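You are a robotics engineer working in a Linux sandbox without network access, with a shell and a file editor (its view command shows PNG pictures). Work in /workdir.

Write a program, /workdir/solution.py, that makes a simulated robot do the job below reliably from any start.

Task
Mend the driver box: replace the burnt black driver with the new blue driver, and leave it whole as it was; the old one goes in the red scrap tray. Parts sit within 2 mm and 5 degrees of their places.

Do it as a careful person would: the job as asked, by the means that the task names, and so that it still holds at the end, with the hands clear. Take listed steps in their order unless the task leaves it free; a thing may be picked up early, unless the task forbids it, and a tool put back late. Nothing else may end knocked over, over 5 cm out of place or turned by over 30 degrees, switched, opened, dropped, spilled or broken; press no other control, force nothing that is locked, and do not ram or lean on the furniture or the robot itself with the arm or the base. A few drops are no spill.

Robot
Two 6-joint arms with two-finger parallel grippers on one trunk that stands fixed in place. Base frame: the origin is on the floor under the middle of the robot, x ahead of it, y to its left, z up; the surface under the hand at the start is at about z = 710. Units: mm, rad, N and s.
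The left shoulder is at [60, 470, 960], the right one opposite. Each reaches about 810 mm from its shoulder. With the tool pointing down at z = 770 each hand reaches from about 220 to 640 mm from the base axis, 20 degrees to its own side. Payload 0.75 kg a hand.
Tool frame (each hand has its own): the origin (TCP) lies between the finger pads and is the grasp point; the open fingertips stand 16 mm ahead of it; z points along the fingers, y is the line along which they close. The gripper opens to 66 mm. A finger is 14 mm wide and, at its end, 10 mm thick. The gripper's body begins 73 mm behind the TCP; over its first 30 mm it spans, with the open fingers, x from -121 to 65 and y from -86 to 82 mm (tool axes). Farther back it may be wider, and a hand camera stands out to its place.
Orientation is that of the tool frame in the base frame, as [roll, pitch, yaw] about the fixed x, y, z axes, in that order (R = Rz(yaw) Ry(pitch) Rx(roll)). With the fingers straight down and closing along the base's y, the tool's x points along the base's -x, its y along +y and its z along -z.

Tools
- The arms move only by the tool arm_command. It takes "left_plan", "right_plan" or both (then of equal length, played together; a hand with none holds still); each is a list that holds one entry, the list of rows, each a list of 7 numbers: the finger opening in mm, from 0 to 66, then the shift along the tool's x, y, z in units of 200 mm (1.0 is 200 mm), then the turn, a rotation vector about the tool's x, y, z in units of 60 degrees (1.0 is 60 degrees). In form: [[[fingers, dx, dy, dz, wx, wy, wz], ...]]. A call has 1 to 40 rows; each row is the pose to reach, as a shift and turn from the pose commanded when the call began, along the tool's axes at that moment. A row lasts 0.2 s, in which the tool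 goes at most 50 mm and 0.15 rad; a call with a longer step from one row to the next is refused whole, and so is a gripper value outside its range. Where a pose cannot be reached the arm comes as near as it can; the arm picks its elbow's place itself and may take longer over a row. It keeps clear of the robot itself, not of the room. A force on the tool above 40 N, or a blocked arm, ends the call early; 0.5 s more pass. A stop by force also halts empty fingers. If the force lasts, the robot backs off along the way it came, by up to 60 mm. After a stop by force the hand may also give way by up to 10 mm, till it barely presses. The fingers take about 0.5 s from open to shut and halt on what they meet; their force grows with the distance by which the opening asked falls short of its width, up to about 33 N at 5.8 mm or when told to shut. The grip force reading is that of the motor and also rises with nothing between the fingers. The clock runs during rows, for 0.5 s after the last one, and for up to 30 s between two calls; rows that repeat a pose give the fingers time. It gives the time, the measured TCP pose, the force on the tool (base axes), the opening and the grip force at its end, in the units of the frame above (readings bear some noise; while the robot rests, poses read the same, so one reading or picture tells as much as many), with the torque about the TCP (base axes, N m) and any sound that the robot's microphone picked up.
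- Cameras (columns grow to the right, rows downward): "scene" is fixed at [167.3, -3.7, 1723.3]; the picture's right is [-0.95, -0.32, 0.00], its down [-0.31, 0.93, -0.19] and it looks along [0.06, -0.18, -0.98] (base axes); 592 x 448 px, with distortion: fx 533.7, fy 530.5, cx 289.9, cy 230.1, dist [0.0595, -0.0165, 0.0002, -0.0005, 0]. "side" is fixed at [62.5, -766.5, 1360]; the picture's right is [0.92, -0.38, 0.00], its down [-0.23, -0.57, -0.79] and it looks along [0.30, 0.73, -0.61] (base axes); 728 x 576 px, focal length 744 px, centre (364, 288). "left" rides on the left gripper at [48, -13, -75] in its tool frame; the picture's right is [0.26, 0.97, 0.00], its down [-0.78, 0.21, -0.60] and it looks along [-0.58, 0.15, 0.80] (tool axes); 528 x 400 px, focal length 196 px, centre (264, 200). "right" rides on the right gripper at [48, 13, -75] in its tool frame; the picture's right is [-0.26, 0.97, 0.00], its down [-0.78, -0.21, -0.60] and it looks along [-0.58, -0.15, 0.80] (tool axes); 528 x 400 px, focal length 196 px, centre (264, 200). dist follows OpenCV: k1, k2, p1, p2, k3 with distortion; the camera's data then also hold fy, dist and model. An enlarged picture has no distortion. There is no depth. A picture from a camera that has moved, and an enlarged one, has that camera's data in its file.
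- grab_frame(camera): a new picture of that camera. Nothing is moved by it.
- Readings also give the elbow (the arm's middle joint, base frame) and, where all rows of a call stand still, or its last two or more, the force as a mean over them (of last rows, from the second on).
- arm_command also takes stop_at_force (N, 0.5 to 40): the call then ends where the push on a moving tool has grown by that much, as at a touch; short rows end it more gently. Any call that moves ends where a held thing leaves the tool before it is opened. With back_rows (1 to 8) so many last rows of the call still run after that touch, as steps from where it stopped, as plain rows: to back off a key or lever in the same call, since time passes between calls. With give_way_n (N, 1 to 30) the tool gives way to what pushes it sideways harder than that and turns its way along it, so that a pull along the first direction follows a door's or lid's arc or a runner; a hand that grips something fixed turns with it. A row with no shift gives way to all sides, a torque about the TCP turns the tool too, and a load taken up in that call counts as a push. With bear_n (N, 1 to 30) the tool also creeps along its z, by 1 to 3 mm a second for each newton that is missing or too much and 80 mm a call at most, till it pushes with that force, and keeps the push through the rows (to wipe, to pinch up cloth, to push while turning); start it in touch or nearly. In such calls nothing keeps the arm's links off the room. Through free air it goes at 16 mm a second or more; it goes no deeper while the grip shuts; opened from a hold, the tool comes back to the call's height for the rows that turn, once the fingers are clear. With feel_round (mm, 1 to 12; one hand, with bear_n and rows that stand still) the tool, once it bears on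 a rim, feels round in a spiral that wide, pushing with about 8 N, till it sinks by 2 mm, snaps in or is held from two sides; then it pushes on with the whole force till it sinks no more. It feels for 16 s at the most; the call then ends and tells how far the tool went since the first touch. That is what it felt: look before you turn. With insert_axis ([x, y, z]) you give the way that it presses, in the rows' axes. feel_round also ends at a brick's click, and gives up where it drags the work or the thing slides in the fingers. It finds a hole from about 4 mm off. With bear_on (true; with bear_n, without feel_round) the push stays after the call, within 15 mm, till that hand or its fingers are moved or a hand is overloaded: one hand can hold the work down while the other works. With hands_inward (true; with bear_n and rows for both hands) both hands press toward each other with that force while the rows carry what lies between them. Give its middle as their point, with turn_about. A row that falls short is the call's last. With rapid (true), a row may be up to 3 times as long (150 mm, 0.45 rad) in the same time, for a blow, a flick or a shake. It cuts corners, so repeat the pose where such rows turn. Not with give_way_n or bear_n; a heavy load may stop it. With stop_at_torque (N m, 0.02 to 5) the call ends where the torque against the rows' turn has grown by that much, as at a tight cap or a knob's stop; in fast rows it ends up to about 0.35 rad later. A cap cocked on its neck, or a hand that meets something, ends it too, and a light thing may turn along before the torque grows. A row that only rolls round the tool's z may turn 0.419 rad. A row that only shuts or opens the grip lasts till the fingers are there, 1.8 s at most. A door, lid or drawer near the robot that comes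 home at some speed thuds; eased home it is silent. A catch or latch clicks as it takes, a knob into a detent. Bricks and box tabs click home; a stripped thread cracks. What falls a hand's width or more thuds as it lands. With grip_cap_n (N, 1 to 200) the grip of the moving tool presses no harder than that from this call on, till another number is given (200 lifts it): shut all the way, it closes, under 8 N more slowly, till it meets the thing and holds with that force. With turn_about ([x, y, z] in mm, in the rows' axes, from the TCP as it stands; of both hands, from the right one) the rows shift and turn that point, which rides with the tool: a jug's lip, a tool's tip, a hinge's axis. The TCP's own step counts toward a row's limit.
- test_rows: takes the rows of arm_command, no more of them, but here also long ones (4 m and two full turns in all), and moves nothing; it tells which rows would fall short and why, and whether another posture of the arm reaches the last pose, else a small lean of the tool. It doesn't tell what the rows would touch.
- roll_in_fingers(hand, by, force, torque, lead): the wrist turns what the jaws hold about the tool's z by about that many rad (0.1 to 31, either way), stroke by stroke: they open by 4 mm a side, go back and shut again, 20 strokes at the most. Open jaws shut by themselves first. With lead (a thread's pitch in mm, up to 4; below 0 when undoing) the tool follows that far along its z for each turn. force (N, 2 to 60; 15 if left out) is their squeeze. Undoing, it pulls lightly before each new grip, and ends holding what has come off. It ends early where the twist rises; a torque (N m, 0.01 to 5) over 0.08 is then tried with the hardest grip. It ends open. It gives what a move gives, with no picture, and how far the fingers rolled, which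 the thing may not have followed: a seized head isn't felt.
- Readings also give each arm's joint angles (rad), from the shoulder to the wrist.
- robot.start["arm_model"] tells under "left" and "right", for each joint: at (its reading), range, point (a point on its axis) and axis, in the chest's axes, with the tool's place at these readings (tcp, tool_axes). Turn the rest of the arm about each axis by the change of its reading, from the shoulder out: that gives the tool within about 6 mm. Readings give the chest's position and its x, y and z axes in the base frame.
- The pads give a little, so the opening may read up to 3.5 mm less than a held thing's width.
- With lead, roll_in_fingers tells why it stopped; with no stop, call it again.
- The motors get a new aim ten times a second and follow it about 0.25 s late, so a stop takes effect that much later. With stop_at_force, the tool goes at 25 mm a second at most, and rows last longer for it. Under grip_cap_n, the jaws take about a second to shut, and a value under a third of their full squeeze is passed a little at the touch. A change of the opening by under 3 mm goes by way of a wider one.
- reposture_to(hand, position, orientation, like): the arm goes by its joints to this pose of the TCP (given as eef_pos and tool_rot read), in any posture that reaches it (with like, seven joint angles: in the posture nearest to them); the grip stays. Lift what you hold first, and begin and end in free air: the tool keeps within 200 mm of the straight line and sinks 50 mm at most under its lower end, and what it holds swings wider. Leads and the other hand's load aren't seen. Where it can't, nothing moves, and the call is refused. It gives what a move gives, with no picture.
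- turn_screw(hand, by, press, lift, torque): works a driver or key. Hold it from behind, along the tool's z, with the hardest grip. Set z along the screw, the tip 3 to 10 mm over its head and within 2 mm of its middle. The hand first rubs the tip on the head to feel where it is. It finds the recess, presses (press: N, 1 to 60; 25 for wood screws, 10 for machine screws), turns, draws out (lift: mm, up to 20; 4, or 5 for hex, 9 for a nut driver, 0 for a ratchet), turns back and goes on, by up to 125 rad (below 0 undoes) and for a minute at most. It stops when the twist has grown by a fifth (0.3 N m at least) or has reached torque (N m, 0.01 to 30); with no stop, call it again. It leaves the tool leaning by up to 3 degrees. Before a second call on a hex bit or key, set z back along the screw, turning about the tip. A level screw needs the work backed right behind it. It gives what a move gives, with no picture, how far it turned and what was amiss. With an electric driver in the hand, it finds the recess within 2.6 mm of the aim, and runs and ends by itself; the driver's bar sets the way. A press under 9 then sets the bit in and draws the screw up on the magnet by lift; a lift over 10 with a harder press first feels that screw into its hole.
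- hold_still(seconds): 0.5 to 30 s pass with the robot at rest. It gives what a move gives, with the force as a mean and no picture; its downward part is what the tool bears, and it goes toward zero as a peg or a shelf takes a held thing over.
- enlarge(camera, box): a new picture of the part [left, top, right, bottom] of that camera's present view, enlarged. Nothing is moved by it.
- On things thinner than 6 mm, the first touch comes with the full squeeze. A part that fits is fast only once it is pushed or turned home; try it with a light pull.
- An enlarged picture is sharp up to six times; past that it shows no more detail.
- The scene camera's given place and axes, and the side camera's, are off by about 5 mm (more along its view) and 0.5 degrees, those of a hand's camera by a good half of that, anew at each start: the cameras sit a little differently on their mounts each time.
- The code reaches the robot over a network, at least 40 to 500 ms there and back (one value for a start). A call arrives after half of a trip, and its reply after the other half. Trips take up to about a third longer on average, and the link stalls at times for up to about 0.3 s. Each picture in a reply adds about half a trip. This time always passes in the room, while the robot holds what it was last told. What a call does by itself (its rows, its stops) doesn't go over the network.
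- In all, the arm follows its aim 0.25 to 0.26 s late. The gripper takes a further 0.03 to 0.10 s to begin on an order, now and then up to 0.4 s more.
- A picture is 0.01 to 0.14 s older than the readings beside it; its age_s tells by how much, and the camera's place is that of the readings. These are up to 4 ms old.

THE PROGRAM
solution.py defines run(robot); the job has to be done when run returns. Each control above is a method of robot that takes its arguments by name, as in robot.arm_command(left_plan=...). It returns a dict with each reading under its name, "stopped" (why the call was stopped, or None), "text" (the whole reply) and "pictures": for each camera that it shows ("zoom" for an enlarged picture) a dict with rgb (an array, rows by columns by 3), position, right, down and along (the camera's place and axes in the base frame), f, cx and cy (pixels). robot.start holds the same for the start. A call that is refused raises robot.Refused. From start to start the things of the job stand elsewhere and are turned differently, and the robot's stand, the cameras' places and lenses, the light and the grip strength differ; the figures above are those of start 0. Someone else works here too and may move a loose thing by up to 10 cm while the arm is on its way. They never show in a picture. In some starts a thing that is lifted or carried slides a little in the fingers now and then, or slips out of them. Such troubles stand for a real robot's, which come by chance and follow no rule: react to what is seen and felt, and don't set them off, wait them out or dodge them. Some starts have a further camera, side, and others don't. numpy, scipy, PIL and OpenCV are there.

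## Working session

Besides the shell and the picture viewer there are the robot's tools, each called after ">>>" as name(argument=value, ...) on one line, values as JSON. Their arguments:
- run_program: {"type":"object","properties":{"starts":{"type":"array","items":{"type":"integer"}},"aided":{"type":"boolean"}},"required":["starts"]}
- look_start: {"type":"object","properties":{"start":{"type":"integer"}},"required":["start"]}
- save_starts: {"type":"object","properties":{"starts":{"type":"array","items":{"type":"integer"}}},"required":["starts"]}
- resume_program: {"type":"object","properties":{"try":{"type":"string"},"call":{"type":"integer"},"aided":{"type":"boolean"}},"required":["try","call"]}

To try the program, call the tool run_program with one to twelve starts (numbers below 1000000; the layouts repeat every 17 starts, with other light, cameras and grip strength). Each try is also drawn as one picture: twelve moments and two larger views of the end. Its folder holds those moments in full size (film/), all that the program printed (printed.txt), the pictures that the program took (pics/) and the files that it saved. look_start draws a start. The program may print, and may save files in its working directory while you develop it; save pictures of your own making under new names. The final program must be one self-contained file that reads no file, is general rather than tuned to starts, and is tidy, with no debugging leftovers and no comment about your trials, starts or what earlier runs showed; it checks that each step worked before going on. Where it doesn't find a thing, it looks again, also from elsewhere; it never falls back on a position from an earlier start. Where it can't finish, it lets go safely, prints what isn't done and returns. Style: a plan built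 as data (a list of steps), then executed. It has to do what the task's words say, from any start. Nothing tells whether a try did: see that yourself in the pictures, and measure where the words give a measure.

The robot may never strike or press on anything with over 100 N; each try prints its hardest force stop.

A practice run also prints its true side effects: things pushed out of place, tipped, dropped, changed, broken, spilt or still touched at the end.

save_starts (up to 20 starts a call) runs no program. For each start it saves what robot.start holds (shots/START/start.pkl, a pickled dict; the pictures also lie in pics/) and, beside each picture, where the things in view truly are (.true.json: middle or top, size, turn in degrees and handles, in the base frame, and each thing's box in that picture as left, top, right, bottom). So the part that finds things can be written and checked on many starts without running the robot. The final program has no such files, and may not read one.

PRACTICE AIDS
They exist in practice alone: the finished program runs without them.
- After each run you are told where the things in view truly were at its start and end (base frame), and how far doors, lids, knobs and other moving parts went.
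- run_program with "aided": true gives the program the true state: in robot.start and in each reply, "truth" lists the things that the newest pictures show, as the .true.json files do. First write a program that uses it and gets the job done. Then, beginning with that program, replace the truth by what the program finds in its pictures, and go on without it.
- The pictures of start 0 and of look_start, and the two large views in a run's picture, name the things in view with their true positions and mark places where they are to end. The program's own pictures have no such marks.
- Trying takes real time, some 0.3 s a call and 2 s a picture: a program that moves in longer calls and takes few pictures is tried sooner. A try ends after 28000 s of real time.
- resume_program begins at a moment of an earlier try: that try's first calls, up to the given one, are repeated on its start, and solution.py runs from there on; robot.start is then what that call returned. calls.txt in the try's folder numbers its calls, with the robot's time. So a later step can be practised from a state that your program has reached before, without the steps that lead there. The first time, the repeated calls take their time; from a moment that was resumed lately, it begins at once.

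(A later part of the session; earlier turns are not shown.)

```bash
cd /workdir; cat src/c_models* src/f_bench* src/g_planner*
```

```text
# ---------------------------------------------------------------- the things of the job (mm)

TABLE_Z = 710.0
BOARD_Z = TABLE_Z + 42.0
TRAY_FLOOR = 4.0
SLOTS = (-57.0, -19.0, 19.0, 57.0)
SEAT_Z = 3.0
PIN_LENGTH = 5.9
SINK_MIDDLE = 1.05
DRIVER_HEIGHT = 24.75
HOOD_HEIGHT = 35.0


def driver_blocks(burnt=False, pins=True):
    """A driver stands on the tips of its pins; its yellow end points along -x."""
    sink, board = (DARK, DARK) if burnt else (BLUE, RED)
    blocks = [(-11.95, 11.95, -9, 9, 8.4, 9.9, board, True),
              (-11.95, -6.85, -9, 9, 9.9, 9.95, YELLOW, True),
              (-11, -7.4, -1.8, 1.8, 9.9, 11.2, SCREEN, False),
              (-5.85, 7.95, -6.46, 6.46, 9.9, 13.4, sink, True)]
    blocks += [(-5.85, 7.95, y - 0.68, y + 0.68, 13.4, DRIVER_HEIGHT, sink, True) for y in np.linspace(-5.78, 5.78, 5)]
    for y in (-6.35, 6.35):
        blocks.append((-10.2, 10.2, y - 1.27, y + 1.27, PIN_LENGTH, 8.4, DARK, True))
        if pins:
            blocks.append((-9.3, 9.3, y - 0.4, y + 0.4, 0, PIN_LENGTH, SCREEN, False))
    return blocks


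def placed(blocks, x, y, z):
    return [tuple(np.add(b[:6], (x, x, y, y, z, z))) + b[6:] for b in blocks]


@lru_cache
def box_shape(drivers):
    """The box's origin is the middle of its board. drivers: "good", "unknown" or None for each slot."""
    blocks = [(-55, 55, -100, 100, -42, -1.6, METAL, False), (-49.8, 49.8, -94.6, 94.6, -1.6, 0, GREEN, True)]
    blocks += [(-20.3, 20.3, y - 2.1, y + 2.1, 0, 8.2, DARK, True) for y in (-78.6, 78.6)]
    for y, driver in zip(SLOTS, drivers):
        slot = [(-18.1, -12.95, -9.6, 9.6, 0, 0.05, YELLOW, True),
                (33.15, 43.05, -13, 3.9, 0, 8.75, WHITE, True),
                (34, 43, 8, 17, 0, 11.3, SCREEN, False)]
        slot += [(-11.5, 11.5, row - 2.3, row + 2.3, 0, 8.55, DARK, True) for row in (-6.35, 6.35)]
        if driver == "unknown":
            slot.append((-12.5, 12.5, -9.5, 9.5, 8.6, SEAT_Z + DRIVER_HEIGHT, SCREEN, False))
        elif driver:
            slot += placed(driver_blocks(pins=False), 0, 0, SEAT_Z)
        blocks += placed(slot, 0, y, 0)
    return Shape(blocks)


def hood_blocks(slots=True):
    """The hood stands on its open side, with its slotted top up."""
    x, y, z = 21.6, 82.6, HOOD_HEIGHT - 2.4
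    blocks = [(-24, 24, -85, 85, z, HOOD_HEIGHT, WHITE, True), (-x, x, -y, y, z - 0.03, z, SHADE, False)]
    for side in (-1, 1):
        blocks += [(*sorted((side * x, side * 24)), -85, 85, 0, z, WHITE, True),
                   (-x, x, *sorted((side * y, side * 85)), 0, z, WHITE, True),
                   (side * x - 0.03, side * x + 0.03, -y, y, 0.03, z, SHADE, False),
                   (-x, x, side * y - 0.03, side * y + 0.03, 0.03, z, SHADE, False)]
    return blocks + [(-15, 15, y - 2, y + 2, z - 0.06, HOOD_HEIGHT + 0.03, HOLE, slots) for y in range(-70, 71, 10)]


def finger_shape(opening, material=DARK):
    """The last 30 mm of both fingers, about the point between their pads."""
    hulls = []
    for side in (-1, 1):
        corners = []
        for back in (0, 30):
            front, rear = 4.94 + 0.19 * back, -4.94 - 0.36 * back
            inner, outer = opening / 2 - 0.17 + 0.106 * back, opening / 2 + 1.51 + 0.458 * back
            outline = ((front, inner), (front, outer), (rear, outer), (rear, inner))
            corners += [(x, side * (y + 0.011 * x), 16 - back + 0.043 * x) for x, y in outline]
        edges = [(i, (i + 1) % 4) for i in range(4)] + [(i, i + 4) for i in range(4)]
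        hulls.append((np.array(corners), material, edges))
    return Shape(hulls=hulls)


def finger_screen(opening):
    """All that the fingers may hide from their own camera."""
    hulls = []
    for side in (-1, 1):
        corners = []
        for back, inner, outer, front, rear in ((-0.6, -0.6, 2.2, 5.4, -5.6), (30, 2.2, 16.5, 11.2, -17),
                                                (45, 3.5, 36, 19, -40), (70, 5, 50, 24, -70)):
            corners += [(x, side * (opening / 2 + y), 16 - back) for x in (front, rear) for y in (inner, outer)]
        hulls += [(np.array(corners[k:k + 8]), SCREEN, []) for k in (0, 4, 8)]
    return Shape(hulls=hulls)


def tray_shape(x, y, height):
    walls = [(s * x - 1.5, s * x + 1.5, -y, y, 0, height, METAL, False) for s in (-1, 1)]
    walls += [(-x, x, s * y - 1.5, s * y + 1.5, 0, height, METAL, False) for s in (-1, 1)]
    return Shape(walls + [(-x, x, -y, y, 0, TRAY_FLOOR, METAL, False)])


SCRAP_TRAY = tray_shape(48.5, 53.5, 25)
SPARES_TRAY = tray_shape(38.5, 43.5, 9)
PLATFORM = Shape([(-500, 188, -999, 999, TABLE_Z, 835, NOTHING, False)])
NEW_DRIVER = Shape(driver_blocks(), spacing=0.5)
BURNT_DRIVER = Shape(driver_blocks(burnt=True), spacing=0.5)
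HOOD = Shape(hood_blocks())
CLOSED_BOX = Shape(box_shape((None,) * 4).blocks + hood_blocks())
OUTLINES = {HOOD: Shape(hood_blocks(slots=False)),
            CLOSED_BOX: Shape(box_shape((None,) * 4).blocks + hood_blocks(slots=False))}


def ring(x, y, z):
    return [(x, y, z), (-x, y, z), (-x, -y, z), (x, -y, z), (x, y, z)]


def on_leaflet(*points):
    """Points of the leaflet's sheet, each given by how far it is to the left and up from the middle of its foot."""
    return [(up * np.sin(LEAFLET_LEAN), left, up * np.cos(LEAFLET_LEAN)) for left, up in points]


LEAFLET_LEAN = 0.468
BOX_PATTERN = pattern(GREEN, [[(28, -90, 0), (-45, -90, 0), (-45, 90, 0), (28, 90, 0)], [(-32, -85, 0), (-32, 85, 0)],
                              [(47, -90, 0), (47, 90, 0)]],
                      [ring(60, 105, 0), ring(14, 76, HOOD_HEIGHT), [(38, -62, 7), (38, 60, 7)]])
HOOD_PATTERN = pattern(BUSY, [ring(21, 83, HOOD_HEIGHT), ring(21, 83, 14)], [ring(48, 108, 14)], 9.0)
SCRAP_PATTERN = pattern(RED, [ring(44, 49, 25), ring(30, 35, 14)], [ring(60, 65, 25), ring(60, 65, 0)], 8.0)
SPARES_PATTERN = pattern(GREEN, [ring(35, 40, 7), ring(20, 25, 7)], [ring(47, 52, 7)], 8.0)
LEAFLET_PATTERN = pattern(
    GREEN, [on_leaflet((178, 215), (90, 188)), on_leaflet((165, 232), (85, 212)), on_leaflet((42, 212), (-46, 187)),
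            on_leaflet((-88, 207), (-178, 183)), on_leaflet((174, 82), (48, 43), (28, 86)),
            on_leaflet((-18, 29), (-183, 29), (-183, 104), (-18, 104), (-18, 29))],
    [on_leaflet((195, 150), (-195, 150)), on_leaflet((195, 285), (-195, 285)), on_leaflet((3, 15), (3, 130)),
     on_leaflet((155, 110), (55, 82)), on_leaflet((-35, 66), (-170, 66)), on_leaflet((190, 45), (90, 15)),
     on_leaflet((200, 20), (200, 270)), on_leaflet((-202, 20), (-202, 270))])
LEAFLET = Shape(hulls=[(np.array([(x, y, z) for x, z in ((-12, 0), (134, 285), (200, 0)) for y in (-220, 220)]),
                        NOTHING, [])])


def resting(blocks, axis, degrees):
    """A part's pose when it has rolled over by an angle and lies on a level surface."""
    R = turn(np.radians(degrees) * np.eye(3)[axis])
    corners = np.array([corner for b in blocks for corner in product(b[0:2], b[2:4], b[4:6])])
    middle = R @ (corners.min(0) + corners.max(0)) / 2
    return pose((*-middle[:2], -(corners @ R[2]).min()), R)


DRIVER_STOPS = [resting(driver_blocks(), *roll) for roll in ((0, 0), (0, 99.7), (0, -99.7), (1, 105), (1, -112.3))]
DRIVER_RESTS = DRIVER_STOPS + [resting(driver_blocks(), *roll) for roll in [*product((0, 1), (-74, 74)), (0, 180)]]
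HOOD_STOPS = [resting(hood_blocks(), 0, degrees) for degrees in (0, 90, -90)]
HOOD_ROLLS = [resting(hood_blocks(), 1, degrees) for degrees in range(0, 360, 30)]
HOOD_RESTS = HOOD_STOPS + HOOD_ROLLS[3::3]


# ---------------------------------------------------------------- what is known of the bench

Grasp = namedtuple("Grasp", "pose width opening cost firm")
HALF_TURN = flat_pose(0, 0, 0, np.pi)


def grasp_pose(pad, heading, tilt):
    """The fingers' pose that has the place 5 mm behind their tips at the point pad."""
    return pose(pad, pointing_down(heading, tilt)) @ pose((0, 0, -11))


def driver_grasps():
    """By the heat sink from above, or by the board from below. Those across the fins are firm enough to plug."""
    grasps = []
    for quarter, degrees in product(range(4), range(-60, 61, 5)):
        heading, tilt, lengthwise = quarter * np.pi / 2, np.radians(degrees), quarter % 2
        height = 13.5 + 5 * np.cos(tilt) + 4 * abs(np.sin(tilt))
        cost = (degrees / 35) ** 2 + 0.3 * lengthwise
        for shy in (0.0, 3.5) if abs(degrees) > 30 else (0.0,):
            pad = (SINK_MIDDLE, 0, height) - shy * np.sign(tilt) * turn((0, 0, heading))[:, 0]
            firm = not lengthwise and not shy and abs(degrees) <= 35
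            width, opening = (13.8, 28.0) if lengthwise else (12.9, 24.0)
            grasps.append(Grasp(grasp_pose(pad, heading, tilt), width, opening, cost + shy / 5, firm))
        if degrees % 10 == 0:
            below = grasp_pose((0, 0, 9.0), heading, np.pi + tilt)
            grasps.append(Grasp(below, 18.0 + 6 * lengthwise, 36.0, cost + 2, False))
    return grasps


def hood_grasps():
    """Across the hood, from any of its four long sides. Those in the middle of its top are firm enough to plug."""
    grasps = []
    for side, heading, along, degrees in product(range(4), (np.pi / 2, -np.pi / 2), (0, -60, 60), range(-60, 61, 5)):
        width, height = (35.0, 48.0) if side % 2 else (48.0, 35.0)
        for depth, play in (7.0 if side % 2 else 12.0, 18.0), (7.0, 8.0):
            T = inverse(HOOD_ROLLS[3 * side]) @ grasp_pose((0, along, height - depth), heading, np.radians(degrees))
            firm = not side and not along and abs(degrees) <= 25 and depth > 10
            clear = room_left([T], hand_points(width + play), [(pose(HOOD.middle), HOOD.corners[-1] - HOOD.middle)])
            if (firm or degrees % 15 == 0) and clear[0] >= 0:
                grasps.append(Grasp(T, width, width + play, (degrees / 35) ** 2 + abs(along) / 40 + 15 / play, firm))
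    return grasps


class Part:
    """A thing that gets carried. It is plugged into the box, lies loose at a pose, is held, or is lost.

    rests: the ways in which it can lie, stops: those in which it may be left to change the grip. hover and touch:
    the heights over its home at which it clears all and at which it meets its seat, leeway: how far off it may be then.
    """

    def __init__(self, name, shape, colours, grasps, rests, stops, hover, touch, leeway):
        self.name, self.shape, self.colours, self.grasps = name, shape, colours, grasps
        self.rests, self.stops, self.hover, self.touch, self.leeway = rests, stops, hover, touch, leeway
        self.home = None
        self.plugged = self.doubted = self.confirmed = False
        self.pose = self.last_pose = None
        self.hand = self.grasp = self.hold = None

    @property
    def missing(self):
        return not self.plugged and not self.hand and (self.pose is None or self.doubted)

    def distrust(self, grasp):
        """Make a grasp that has failed, and those like it, less likely to be chosen again."""
        self.grasps = [other._replace(cost=other.cost + 1.5 * (length(turn_vector(inverse(grasp.pose) @ other.pose)) < 0.3))
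                       for other in self.grasps]


def solid(T, x0, x1, y0, y1, z0, z1):
    low, high = np.array([x0, y0, z0], float), np.array([x1, y1, z1], float)
    return T @ pose((low + high) / 2), (high - low) / 2


def over(shape, T, point):
    return bool(np.all(np.abs(apply(inverse(T), point)[:2]) < shape.corners[-1, :2]))


class Bench:
    def __init__(self):
        self.box = self.scrap_tray = self.spares_tray = self.leaflet = None
        self.slots = ("unknown",) * 4
        self.table = np.zeros((0, 2))
        driver = driver_grasps(), DRIVER_RESTS, DRIVER_STOPS, 40.0, 6.4, (1.3, 0.8, 0.05, 0.05, 0.05)
        hood = hood_grasps(), HOOD_RESTS, HOOD_STOPS, 45.0, 8.2, (1.3, 1.3, 0.025, 0.04, 0.015)
        self.hood = Part("hood", HOOD, (BUSY,), *hood)
        self.burnt = Part("burnt driver", BURNT_DRIVER, (DARK, YELLOW), *driver)
        self.spare = Part("new driver", NEW_DRIVER, (BLUE, RED, YELLOW), *driver)
        self.parts = (self.hood, self.burnt, self.spare)
        self.hood.home, self.hood.plugged = np.eye(4), True

    def turn_box_round(self):
        """Take in that the box stands the other way round than was thought."""
        self.box, self.hood.home = self.box @ HALF_TURN, HALF_TURN @ self.hood.home

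    def pose_of(self, part):
        if part.hand:
            return part.hand.pose @ part.hold
        return self.box @ part.home if part.plugged and self.box is not None else part.pose

    def trays(self):
        trays = (SCRAP_TRAY, self.scrap_tray), (SPARES_TRAY, self.spares_tray)
        return [(shape, T) for shape, T in trays if T is not None]

    def support(self, point):
        """The height of the surface under a point."""
        if over(CLOSED_BOX, self.box, point):
            return BOARD_Z
        return TABLE_Z + TRAY_FLOOR * any(over(shape, T, point) for shape, T in self.trays())

    def known_parts(self, without):
        return [(p, self.pose_of(p)) for p in self.parts if p is not without and self.pose_of(p) is not None]

    def held(self):
        return [(part.shape, self.pose_of(part)) for part in self.parts if part.hand]

    def bodies(self, without=None):
        """Shapes with their poses, for telling what hides what in a picture. The box comes first."""
        bodies = [(box_shape(self.slots), self.box)] + [(p.shape, T) for p, T in self.known_parts(without)]
        bodies += self.trays() + [(PLATFORM, np.eye(4)), (LEAFLET, self.leaflet)]
        return [(shape, T) for shape, T in bodies if T is not None]

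    def solids(self, without=None):
        """Blocks (pose, half sizes) that a hand has to keep clear of. The table comes first."""
        solids = [solid(np.eye(4), -500, 1500, -999, 999, 0, TABLE_Z), solid(np.eye(4), -500, 185, -999, 999, 0, 835)]
        if self.box is None:
            return solids
        solids += [solid(self.box, -56, 56, -101, 101, -42, 0), solid(self.box, -21, 44, -81, 81, 0, 11.5)]
        solids += [solid(self.box, -12, 12, y - 9, y + 9, 0, 28) for y, driver in zip(SLOTS, self.slots) if driver]
        for part, T in self.known_parts(without):
            if not part.hand:
                solids.append((T @ pose(part.shape.middle), np.ptp(part.shape.corners, axis=0) / 2 + 2))
        for shape, T in self.trays():
            solids += [solid(T, *np.add(block[:6], (-3, 3, -3, 3, -9, 0.5))) for block in shape.blocks]
        if self.leaflet is not None:
            solids.append(solid(self.leaflet @ pose(rotation=turn((0, LEAFLET_LEAN, 0))), -10, 200, -222, 222, 0, 310))
        return solids


# ---------------------------------------------------------------- choosing hands, grasps and ways

Carry = namedtuple("Carry", "hand grasp place final")
HOVER = 30.0
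REGRASP_COST = 4.0


@lru_cache
def hand_points(opening):
    """Points all over the hand (x, y, z, the room each needs, the further room it likes to have)."""
    points = []
    for back, side in product((0, 4, 9, 15, 22, 30, 40, 50, 60), (-1, 1)):
        xs = np.linspace(-5 - 0.4 * back, 5 + 0.19 * back + max(0.0, 0.4 * (back - 35)), 3)
        points += [(x, side * (opening / 2 + y), 16 - back) for x in xs for y in (0.1 * back, 1.7 + 0.46 * back)]
    points += product((-38, 26), np.linspace(-84, 84, 7), (-72, -95))
    points += [(x, y, z) for x, z in ((42, -80), (56, -74), (63, -85)) for y in (-20, 0, 20)]
    points += [(x, y, z) for x, z in ((-70, -105), (-110, -90), (-121, -106), (-78, -135)) for y in (-22, 0, 22)]
    points += product((-35, 35), (-40, 40), (-135, -180, -225))
    points = np.array(points, np.float32)
    back = np.minimum(16 - points[:, 2:], 110)
    return np.hstack([points, 0.5 + 0.06 * back, 2.5 + 0.15 * back])


def part_points(part, T=np.eye(4), room=3.0):
    """The same for the outline of a part at a pose."""
    spans = [np.linspace(a, b, int((b - a) / 25) + 2) for a, b in zip(part.shape.corners[0], part.shape.corners[-1])]
    points = apply(T, list(product(*spans)))
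    return np.hstack([points, np.full((len(points), 2), (room, 12.0))])


def room_left(poses, points, solids):
    """For each pose: below 0 if the points would hit a solid, 1 if they have all the room they like."""
    poses, points = np.asarray(poses, np.float32), np.asarray(points, np.float32)
    extent = np.linalg.norm(points[:, :3], axis=1).max() + 25
    least = np.ones(len(poses), np.float32)
    for T, half in solids:
        local = inverse(T).astype(np.float32) @ poses
        near = np.flatnonzero(((np.abs(local[:, :3, 3]) - half).max(1) < extent) & (least >= 0))
        for batch in np.array_split(near, len(near) // 2000 + 1):
            gaps = np.abs(local[batch, :3, :3] @ points[:, :3].T + local[batch, :3, 3:]) - np.float32(half)[:, None]
            least[batch] = np.minimum(least[batch], ((gaps.max(1) - points[:, 3]) / points[:, 4]).min(1, initial=1))
    return least


def efforts(hand, poses, opening, solids):
    """How hard each pose of the fingers is to take up from above; infinite if it can't be."""
    cost = np.full(len(poses), np.inf)
    able = np.flatnonzero(poses[:, 2, 2] < -0.45)
    if len(able):
        reads = hand.as_read(poses[able])
        strain = np.maximum(hand.chain.strain(reads), hand.chain.strain(raised(reads, HOVER)))
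        able, strain = able[strain <= 1], strain[strain <= 1]
        room = room_left(poses[able], hand_points(opening), solids)
        cost[able] = np.where(room < 0, np.inf, 2 * strain ** 2 + 2 * (1 - room) ** 2 + 1 + poses[able, 2, 2])
    return cost


def grasp_efforts(hand, places, grasps, solids):
    """The efforts of holding a part at each place (rows) with each grasp (columns)."""
    costs = np.empty((len(places), len(grasps)))
    for opening in {grasp.opening for grasp in grasps}:
        columns = [k for k, grasp in enumerate(grasps) if grasp.opening == opening]
        poses = np.array(places)[:, None] @ np.array([grasps[k].pose for k in columns])
        costs[:, columns] = efforts(hand, poses.reshape(-1, 4, 4), opening, solids).reshape(len(places), -1)
    return costs


def free_places(bench, part, rests, most):
    """Poses for a part on free spots of the table near the box."""
    spots = bench.table[np.argsort(np.linalg.norm(bench.table - bench.box[:2, 3], axis=1))]
    poses = np.array([[flat_pose(x, y, TABLE_Z, yaw) for yaw in np.radians(range(0, 360, 30))] for x, y in spots])
    if not len(poses):
        return []
    room = room_left(poses.reshape(-1, 4, 4), part_points(part, room=15.0), bench.solids(part)[1:])
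    free = room.reshape(len(spots), -1) >= 0
    if part is bench.hood:
        for end in -55, 55:
            ends = (poses @ (0, end, 0, 1))[..., None, :2]
            free &= np.linalg.norm(ends - spots, axis=-1).min(-1) < 25
    free[np.cumsum(free.any(1)) > most] = False
    return [T @ rest for T in poses[free] for rest in rests]


def plan_carry(bench, hands, part, goals, goal_costs=0.0, plug=False):
    """The first carry of the cheapest way to bring a part to one of the goals, with stops to change the grip."""
    solids, start = bench.solids(part), bench.pose_of(part)
    grasps = part.grasps + ([part.grasp._replace(pose=inverse(part.hold))] if part.hand else [])
    own, weak = np.array([g.cost for g in grasps]), np.where([g.firm for g in grasps], 0, np.inf)

    def table(places):
        return np.array([grasp_efforts(hand, places, grasps, solids) for hand in hands])

    if part.hand:
        take = np.full((len(hands), len(grasps)), np.inf)
        take[hands.index(part.hand), -1] = 0
    else:
        take = table([start])[:, 0] + own + (weak if part.plugged else 0)
    finish = table(goals) + np.reshape(goal_costs, (-1, 1)) + (weak + own if plug else 0)
    places, onward = list(goals), finish
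    if (take + finish.min(1)).min() > REGRASP_COST + 1 and np.isfinite(take).any():
        stops = free_places(bench, part, part.stops[:1] if start[2, 2] > 0.7 else part.stops, 24)
        if stops:
            at_stops = table(stops) + np.array([[length((T - bench.box)[:2, 3]) / 400] for T in stops])
            places += stops
            for _ in range(3):
                from_stop = (at_stops + own + onward.min(1)[:, None]).min((0, 2))
                onward = np.concatenate([finish, at_stops + from_stop[:, None] + REGRASP_COST], 1)
    turning = np.array([length(turn_vector(inverse(start) @ place)) for place in places])
    total = take[:, None] + onward + 0.25 * turning[:, None]
    if not np.isfinite(total.min()):
        raise Trouble(f"no hand can carry the {part.name} from where it is")
    h, p, g = np.unravel_index(total.argmin(), total.shape)
    return Carry(hands[h], grasps[g], places[p], p < len(goals))


def plan_lookout(bench, hands, point, distance, facing=None):
    """A hand and a pose from which its camera has a point in the free part of its picture."""
    angles = list(product(np.radians(range(-180, 180, 15)), np.radians(range(-20, 50, 10))))
    costs, choices = [], []
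    for hand in hands:
        eye = apply(inverse(hand.fingers), hand.camera.eye)
        seen = eye + distance * (0.9 * hand.camera.axes[2] - 0.42 * hand.camera.axes[1])
        poses = np.array([pose(point, pointing_down(*pair)) @ pose(-seen) for pair in angles])
        askew = 0 if facing is None else 3 * (1 - np.cos(np.array(angles)[:, 0] - facing))
        turning = 0.1 * np.abs(hand.chain.joints(hand.as_read(poses)) - hand.joints).max(1)
        costs += list(efforts(hand, poses, OPEN, bench.solids()) + askew + turning + 3 * (1 + poses[:, 2, 2]))
        choices += [(hand, T) for T in poses]
    if not np.isfinite(min(costs)):
        raise Trouble("no hand can get a view of the place")
    return choices[int(np.argmin(costs))]


def plan_way(bench, hand, goal, load=None, opening=None):
    """Poses that lead the fingers up from where they are, over all things and down to a goal."""
    points = hand_points(round(max(hand.width, opening or 0)))
    if load:
        points = np.vstack([points, part_points(load, load.hold)])
    solids, ends, ways = bench.solids(load), (hand.pose, goal), []
    for level, pull_in in product((BOARD_Z + 55, BOARD_Z + 110, BOARD_Z + 190), (0, 70, 150)):
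        tops = [raised(T, max(0.0, level - apply(T, points[:, :3])[:, 2].min())) for T in ends]
        knots = [hand.chain.joints(hand.as_read(T)) for T in tops]
        if pull_in:
            inward = [hand.chain.shoulder[:2] - T[:2, 3] for T in tops]
            near = [shifted(T, (*(pull_in * way / length(way)), 0)) for T, way in zip(tops, inward)]
            knots[1:1] = [hand.chain.joints(hand.as_read(T)) for T in near]
        way = [ends[0], tops[0]]
        for a, b in zip(knots, knots[1:]):
            count = int(np.ceil(np.abs((b - a) * (4.5, 4.5, 3.5, 2, 2, 1.1)).max() / 0.26)) + 1
            way += [hand.as_seen(hand.chain.forward(q)[0]) for q in np.linspace(a, b, count + 1)[1:-1]]
        way += [tops[1], goal]
        dense = np.array([T for A, B in zip(way, way[1:]) for T in between(A, B, 12.0, 0.1)])
        apart = np.min([np.abs(dense - T)[:, :3] @ (60, 60, 60, 1) for T in ends], axis=0).max(1)
        room = room_left(dense[apart > 20], points, solids).min(initial=1)
        ways.append((min(room, 0.4), -len(ways), way[1:]))
        if room >= 0.4:
            break
    room, _, way = max(ways, key=lambda entry: entry[:2])
    if room < -0.3:
        raise Trouble(f"the {hand.side} hand has no free way")
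    return way
```

```bash
cd /workdir; cat src/i_job*
```

```text
# ---------------------------------------------------------------- handling


def moved(A, B):
    twist = twist_between(A, B)
    return length(twist[:3]) > 12 or length(twist[3:]) > 0.15


class Job:
    def __init__(self, robot):
        self.hands = [Hand(robot, side) for side in ("left", "right")]
        self.cameras = [FixedCamera(robot, name) for name in ("scene", "side") if name in robot.start["pictures"]]
        self.bench = Bench()

    # ------------------------------------------------------------ going about

    def load(self, hand):
        """The part that a hand holds. One that has left the fingers is noted as lost."""
        for part in self.bench.parts:
            if part.hand is hand:
                if hand.width > part.grasp.width - 5:
                    return part
                part.last_pose, part.hand = hand.pose @ part.hold, None
                raise Trouble(f"the {part.name} slipped out of the fingers")

    def go(self, hand, goal, opening=None):
        hand.move(*plan_way(self.bench, hand, goal, self.load(hand), opening), opening=opening)
        self.load(hand)

    def park(self, hand):
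        side = 1 if hand.side == "left" else -1
        place = pose((300, 340 * side, 1020), pointing_down(-side * np.radians(50), np.radians(25)))
        if length((hand.pose - place)[:3, 3]) > 45:
            self.go(hand, place)

    def travel(self, hand, goal, opening=None):
        """Take a hand to a pose, with the other one out of the way."""
        self.park(self.hands[hand is self.hands[0]])
        self.go(hand, goal, opening)

    def look_from_above(self, point, distance, facing=None):
        free = [hand for hand in self.hands if not self.load(hand)]
        hand, lookout = plan_lookout(self.bench, free, point, distance, facing)
        self.travel(hand, lookout, OPEN)
        return hand

    # ------------------------------------------------------------ looking

    def survey(self):
        """Find the box, sight each free hand on it, and find the trays, the leaflet and the bare table."""
        bench = self.bench
        for hand in self.hands:
            self.park(hand)
        for camera in self.cameras + self.hands:
            views = [camera.look()]
            fit = find_box(bench, views[0], *WHOLE_BENCH)
            if fit is not None:
                break
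        else:
            raise Trouble("the box is nowhere to be seen")
        bench.box = on_level(fit.pose, BOARD_Z)
        bench.table = bare_table(bench, views[0])
        for hand in self.hands:
            if not self.load(hand):
                self.travel(hand, plan_lookout(bench, [hand], bench.box[:3, 3], 280, 0.0)[1], OPEN)
                if len(hand.finger_views) < 3:
                    hand.find_fingers()
                views.append(see_box(bench, hand, hand.look()))
        bench.scrap_tray = bench.spares_tray = bench.leaflet = None
        bench.scrap_tray = find_flat(bench, SCRAP_PATTERN, views, *WHOLE_BENCH)
        bench.spares_tray = find_flat(bench, SPARES_PATTERN, views, *WHOLE_BENCH)
        bench.leaflet = find_flat(bench, LEAFLET_PATTERN, views, *WHOLE_BENCH, np.radians(range(-45, 46, 3)))

    def search(self, part):
        """Find a part whose place isn't known: with the fixed cameras, then with the hands from place to place."""
        bench = self.bench
        if part.last_pose is None:
            part.last_pose = bench.box
        for hand in self.hands:
            self.park(hand)
        before = part.last_pose
        if any(find_loose(bench, part, camera, 450) for camera in self.cameras):
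            part.confirmed = not moved(before, part.pose)
            return
        for x, y, facing in ((0, 0, None), (60, 0, np.pi / 2), (60, 0, -np.pi / 2), (0, 180, None), (0, -180, None)):
            point = np.array([*(part.last_pose[:2, 3] + (x, y)), TABLE_Z])
            if find_loose(bench, part, self.look_from_above(point, 260, facing), 450):
                return
        raise Trouble(f"the {part.name} is nowhere to be seen")

    def observe(self, hand, part):
        """Renew a part's pose from a hand that is near it. From some sides a part hardly shows; it is then taken
        to be where the fixed cameras have seen it again."""
        if part.plugged:
            see_box(self.bench, hand, hand.look())
        elif not find_loose(self.bench, part, hand, 140) and not part.confirmed:
            part.doubted = True
            raise Trouble(f"the {part.name} is not where it was")

    def offset(self, part):
        """Measure how far a held part is from its home, along and about the box's axes."""
        bench, hand = self.bench, part.hand
        self.load(hand)
        if part is bench.hood:
            view = hand.look()
        else:
            nearby = apply(bench.box @ part.home, list(product((-25, 45), (-45, 45), (0, 20))))
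            view = hand.look(np.vstack([nearby, apply(bench.pose_of(part), part.shape.corners)]))
        if not see_hold(bench, part, view):
            raise Trouble(f"the {part.name} sits badly in the fingers")
        see_box(bench, hand, view, (5, 3, 2, 1, 0.6))
        return twist_between(part.home, inverse(bench.box) @ bench.pose_of(part))

    # ------------------------------------------------------------ taking and leaving

    def reach_for(self, part, hand, grasp):
        """Bring the open fingers round a part. Tells whether it lay where it was thought to."""
        expected = self.bench.pose_of(part)
        top = apply(expected, part.shape.corners)[:, 2].max()
        for distance in max(60.0, top + 40 - (expected @ grasp.pose)[2, 3]), 24.0:
            goal = backed(self.bench.pose_of(part) @ grasp.pose, distance)
            if distance > 24:
                self.travel(hand, goal, grasp.opening)
            else:
                hand.move(goal, pace=12)
            self.observe(hand, part)
            if moved(expected, self.bench.pose_of(part)):
                return False
        hand.descend(self.bench.pose_of(part) @ grasp.pose)
        return True

    def take(self, part, hand, grasp):
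        hand.grip(SHUT)
        if not -4 < hand.width - grasp.width < 2:
            width = hand.width
            self.withdraw(hand, grasp.opening)
            raise Trouble(f"the fingers shut to {width:.0f} mm, which is not on the {part.name}")
        resting_at = self.bench.pose_of(part)
        part.hand, part.grasp, part.hold, part.plugged, part.pose = hand, grasp, inverse(grasp.pose), False, None
        if over(CLOSED_BOX, self.bench.box, resting_at[:3, 3]):
            self.unplug(part)
        hand.move(raised(resting_at @ grasp.pose, 40), pace=10, touching=True)
        self.load(hand)

    def unplug(self, part):
        """Pull harder bit by bit, so that the hand doesn't fly up when the part lets go."""
        hand, gripped = part.hand, part.hand.pose
        for pull in 4, 7, 10, 13, 17, 22:
            hand.push(gripped, pull)
            self.load(hand)
            if "pop" in hand.heard or hand.pose[2, 3] > gripped[2, 3] + 6:
                return
        part.hand, part.plugged = None, True
        self.withdraw(hand, part.grasp.opening)
        raise Trouble(f"the {part.name} does not come off")

    def withdraw(self, hand, opening):
        hand.grip(opening)
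        hand.move(raised(hand.pose, 45), pace=10, touching=True)

    def let_go(self, part):
        hand = part.hand
        part.pose = part.last_pose = self.bench.pose_of(part)
        part.hand, part.doubted = None, False
        self.withdraw(hand, part.grasp.opening)

    def set_down(self, part, place):
        """Lower a held part till the surface bears it, and let go."""
        hand = part.hand
        goal = place @ inverse(part.hold)
        hand.move(raised(goal, 12), pace=10)
        for depth in (4, 9, 14, 19):
            hand.move(raised(goal, -depth), pace=4, touching=True)
            self.load(hand)
            if hand.pose[2, 3] > goal[2, 3] - depth + 2.5:
                break
        self.let_go(part)

    def plug_in(self, part):
        """Lower a held part onto its home till it touches squarely, then push till it clicks."""
        bench, hand = self.bench, part.hand

        def over_home(x, y, z):
            return bench.box @ pose((x, y, z)) @ part.home @ inverse(part.hold)

        lead = np.zeros(2)
        for failures in range(8):
            hand.move(over_home(*lead, part.touch + 9), pace=8)
            if not failures:
                self.offset(part)
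            hand.move(over_home(*lead, part.touch - 2), pace=4, touching=True)
            heard = hand.heard
            miss = self.offset(part)
            if np.all(np.abs(miss[[0, 1, 3, 4, 5]]) < part.leeway):
                for push in 8, 13, 19:
                    hand.push(over_home(*miss[:2], 0), -push)
                    heard += hand.heard
                    if "snap" in heard:
                        break
                hand.ease()
                if "snap" in heard + hand.heard and self.offset(part)[2] < 1.5:
                    return self.let_go(part)
            lead -= 0.7 * np.clip(miss[:2], -3, 3)
        raise Trouble(f"the {part.name} does not go in")

    def check_seated(self, part, hand):
        bench, part.plugged = self.bench, True
        view = see_box(bench, hand, hand.look())
        fitting = fit_slotted if part is bench.hood else fit_shape
        fit = fitting(part.shape, bench.box @ part.home, [view], (3, 2, 1, 0.6), [2] * 3 + [0.04] * 3, bench.bodies(part))
        off = twist_between(bench.box @ part.home, fit.pose)
        if fit.share < 0.55 or length(off[:3]) > 2 or length(off[3:]) > np.radians(5):
            part.plugged = False
            raise Trouble(f"the {part.name} does not sit in its place")

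    def pick_up(self, part, hand, grasp):
        try:
            if self.reach_for(part, hand, grasp):
                self.take(part, hand, grasp)
        except Trouble:
            part.distrust(grasp)
            part.doubted = True
            raise
        finally:
            part.confirmed = False
        self.check_hold(part)

    def check_hold(self, part):
        """The burnt driver is as dark as the fingers, and need not land precisely."""
        if part.hand and part is not self.bench.burnt:
            see_hold(self.bench, part, part.hand.look(apply(self.bench.pose_of(part), part.shape.corners * 1.5)))

    def bring(self, part, goals, arrived, plug=False, before_leaving=None):
        """Carry a part to one of the places that goals() gives with their costs, changing the grip if need be,
        till arrived() says that it is there."""
        bench = self.bench
        for _ in range(16):
            if part.missing:
                self.search(part)
            if not part.hand and arrived():
                return
            hand, grasp, place, final = plan_carry(bench, self.hands, part, *goals(), plug)
            if not part.hand:
                self.pick_up(part, hand, grasp)
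                continue
            self.travel(hand, raised(place @ inverse(part.hold), part.hover))
            if final and plug:
                self.offset(part)
                if not moved(place, bench.box @ part.home):
                    self.plug_in(part)
                    self.check_seated(part, hand)
            elif not final or not before_leaving or before_leaving(hand):
                self.check_hold(part)
                self.set_down(part, place)
                self.observe(hand, part)
        raise Trouble(f"the {part.name} does not get to its place")

    def plug(self, part):
        self.bring(part, lambda: ([self.bench.box @ part.home], 0.0), lambda: part.plugged, plug=True)

    # ------------------------------------------------------------ the steps

    def look_round(self):
        for hand in self.hands:
            if not hand.finger_views:
                hand.find_fingers()
                self.park(hand)
                hand.find_fingers()
        for camera in self.cameras:
            camera.view = camera.look()
        self.survey()
        self.search(self.bench.spare)

    def take_hood_off(self):
        bench, hood = self.bench, self.bench.hood

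        def goals():
            places = free_places(bench, hood, hood.stops[:1], 60)
            if not places:
                raise Trouble("the table has no room for the hood")
            xy = np.array(places)[:, :2, 3]
            to_spare, to_box = (np.linalg.norm(xy - T[:2, 3], axis=1) for T in (bench.spare.last_pose, bench.box))
            return places, np.maximum(0, 190 - to_spare) / 40 + to_box / 300 + np.maximum(0, 170 - abs(xy[:, 1])) / 100

        def stands_aside():
            T = bench.pose_of(hood)
            return T[2, 2] > 0.98 and room_left([T], part_points(hood, room=6.0), bench.solids(hood)[1:])[0] >= 0

        self.bring(hood, goals, stands_aside)

    def find_burnt_driver(self):
        see_slots(self.bench, self.look_from_above(self.bench.box[:3, 3], 200, yaw_of(self.bench.box)))

    def scrap_burnt_driver(self):
        bench, burnt = self.bench, self.bench.burnt

        def tray():
            if bench.scrap_tray is None:
                raise Trouble("the scrap tray is nowhere to be seen")
            return bench.scrap_tray

        def goals():
            spots = list(product(((0, 0), (-12, 0), (12, 0), (0, -15), (0, 15)), range(0, 360, 30), burnt.stops))
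            return ([tray() @ flat_pose(*xy, TRAY_FLOOR, np.radians(yaw)) @ rest for xy, yaw, rest in spots],
                    [length(xy) / 20 + 2 * (1 - rest[2, 2]) for xy, _, rest in spots])

        def lies_in_tray():
            middle = apply(inverse(tray()) @ bench.pose_of(burnt), BURNT_DRIVER.middle)
            return bool(np.all(middle < (42, 47, 30)) and np.all(middle[:2] > (-42, -47)))

        def tray_is_below(hand):
            expected, bench.scrap_tray = tray(), None
            bench.scrap_tray = find_flat(bench, SCRAP_PATTERN, [hand.look()], expected[:2, 3], (140, 140))
            return length((tray() - expected)[:3, 3]) < 12

        self.bring(burnt, goals, lies_in_tray, before_leaving=tray_is_below)

    def fit_new_driver(self):
        self.plug(self.bench.spare)

    def put_hood_back(self):
        self.plug(self.bench.hood)

    def clear_hands(self):
        for hand in self.hands:
            self.park(hand)

    # ------------------------------------------------------------ when something has gone wrong

    def free_hands(self):
        """Note what the hands have lost, and lift them away from the things."""
        for hand in self.hands:
            attempt(self.load, hand)
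            if hand.pose[2, 3] < BOARD_Z + 70:
                opening = hand.opening if self.load(hand) else min(OPEN, max(hand.opening, hand.width + 8))
                hand.grip(opening)
                hand.move(raised(hand.pose, 35), pace=10, touching=True)

    def find_lost_parts(self):
        for part in self.bench.parts:
            if part.last_pose is not None and part.missing:
                self.search(part)

    def recover(self):
        for remedy in self.free_hands, self.find_lost_parts, self.survey:
            attempt(remedy)

    def lay_down(self, part):
        place = plan_carry(self.bench, self.hands, part, free_places(self.bench, part, part.rests, 24)).place
        self.travel(part.hand, raised(place @ inverse(part.hold), part.hover))
        self.set_down(part, place)

    def give_up(self):
        attempt(self.free_hands)
        for part in self.bench.parts:
            for _ in range(2):
                if part.hand:
                    attempt(self.lay_down, part)
        attempt(self.clear_hands)


def attempt(action, *arguments):
    """Do something, and tell whether it worked."""
    try:
        action(*arguments)
    except Trouble as trouble:
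        print(f"trouble: {trouble}")
        return False
    return True


PLAN = [("find the box, the trays and the new driver", Job.look_round),
        ("take the hood off and set it down", Job.take_hood_off),
        ("find the burnt driver", Job.find_burnt_driver),
        ("put the burnt driver in the scrap tray", Job.scrap_burnt_driver),
        ("plug the new driver in", Job.fit_new_driver),
        ("put the hood back", Job.put_hood_back),
        ("move the hands clear", Job.clear_hands)]
ATTEMPTS = 7


def run(robot):
    job = Job(robot)
    for number, (words, step) in enumerate(PLAN):
        for failures in range(ATTEMPTS):
            if failures:
                job.recover()
            if attempt(step, job):
                print(f"done: {words}")
                break
        else:
            job.give_up()
            print("not done: " + "; ".join(words for words, _ in PLAN[number:]))
            return
```

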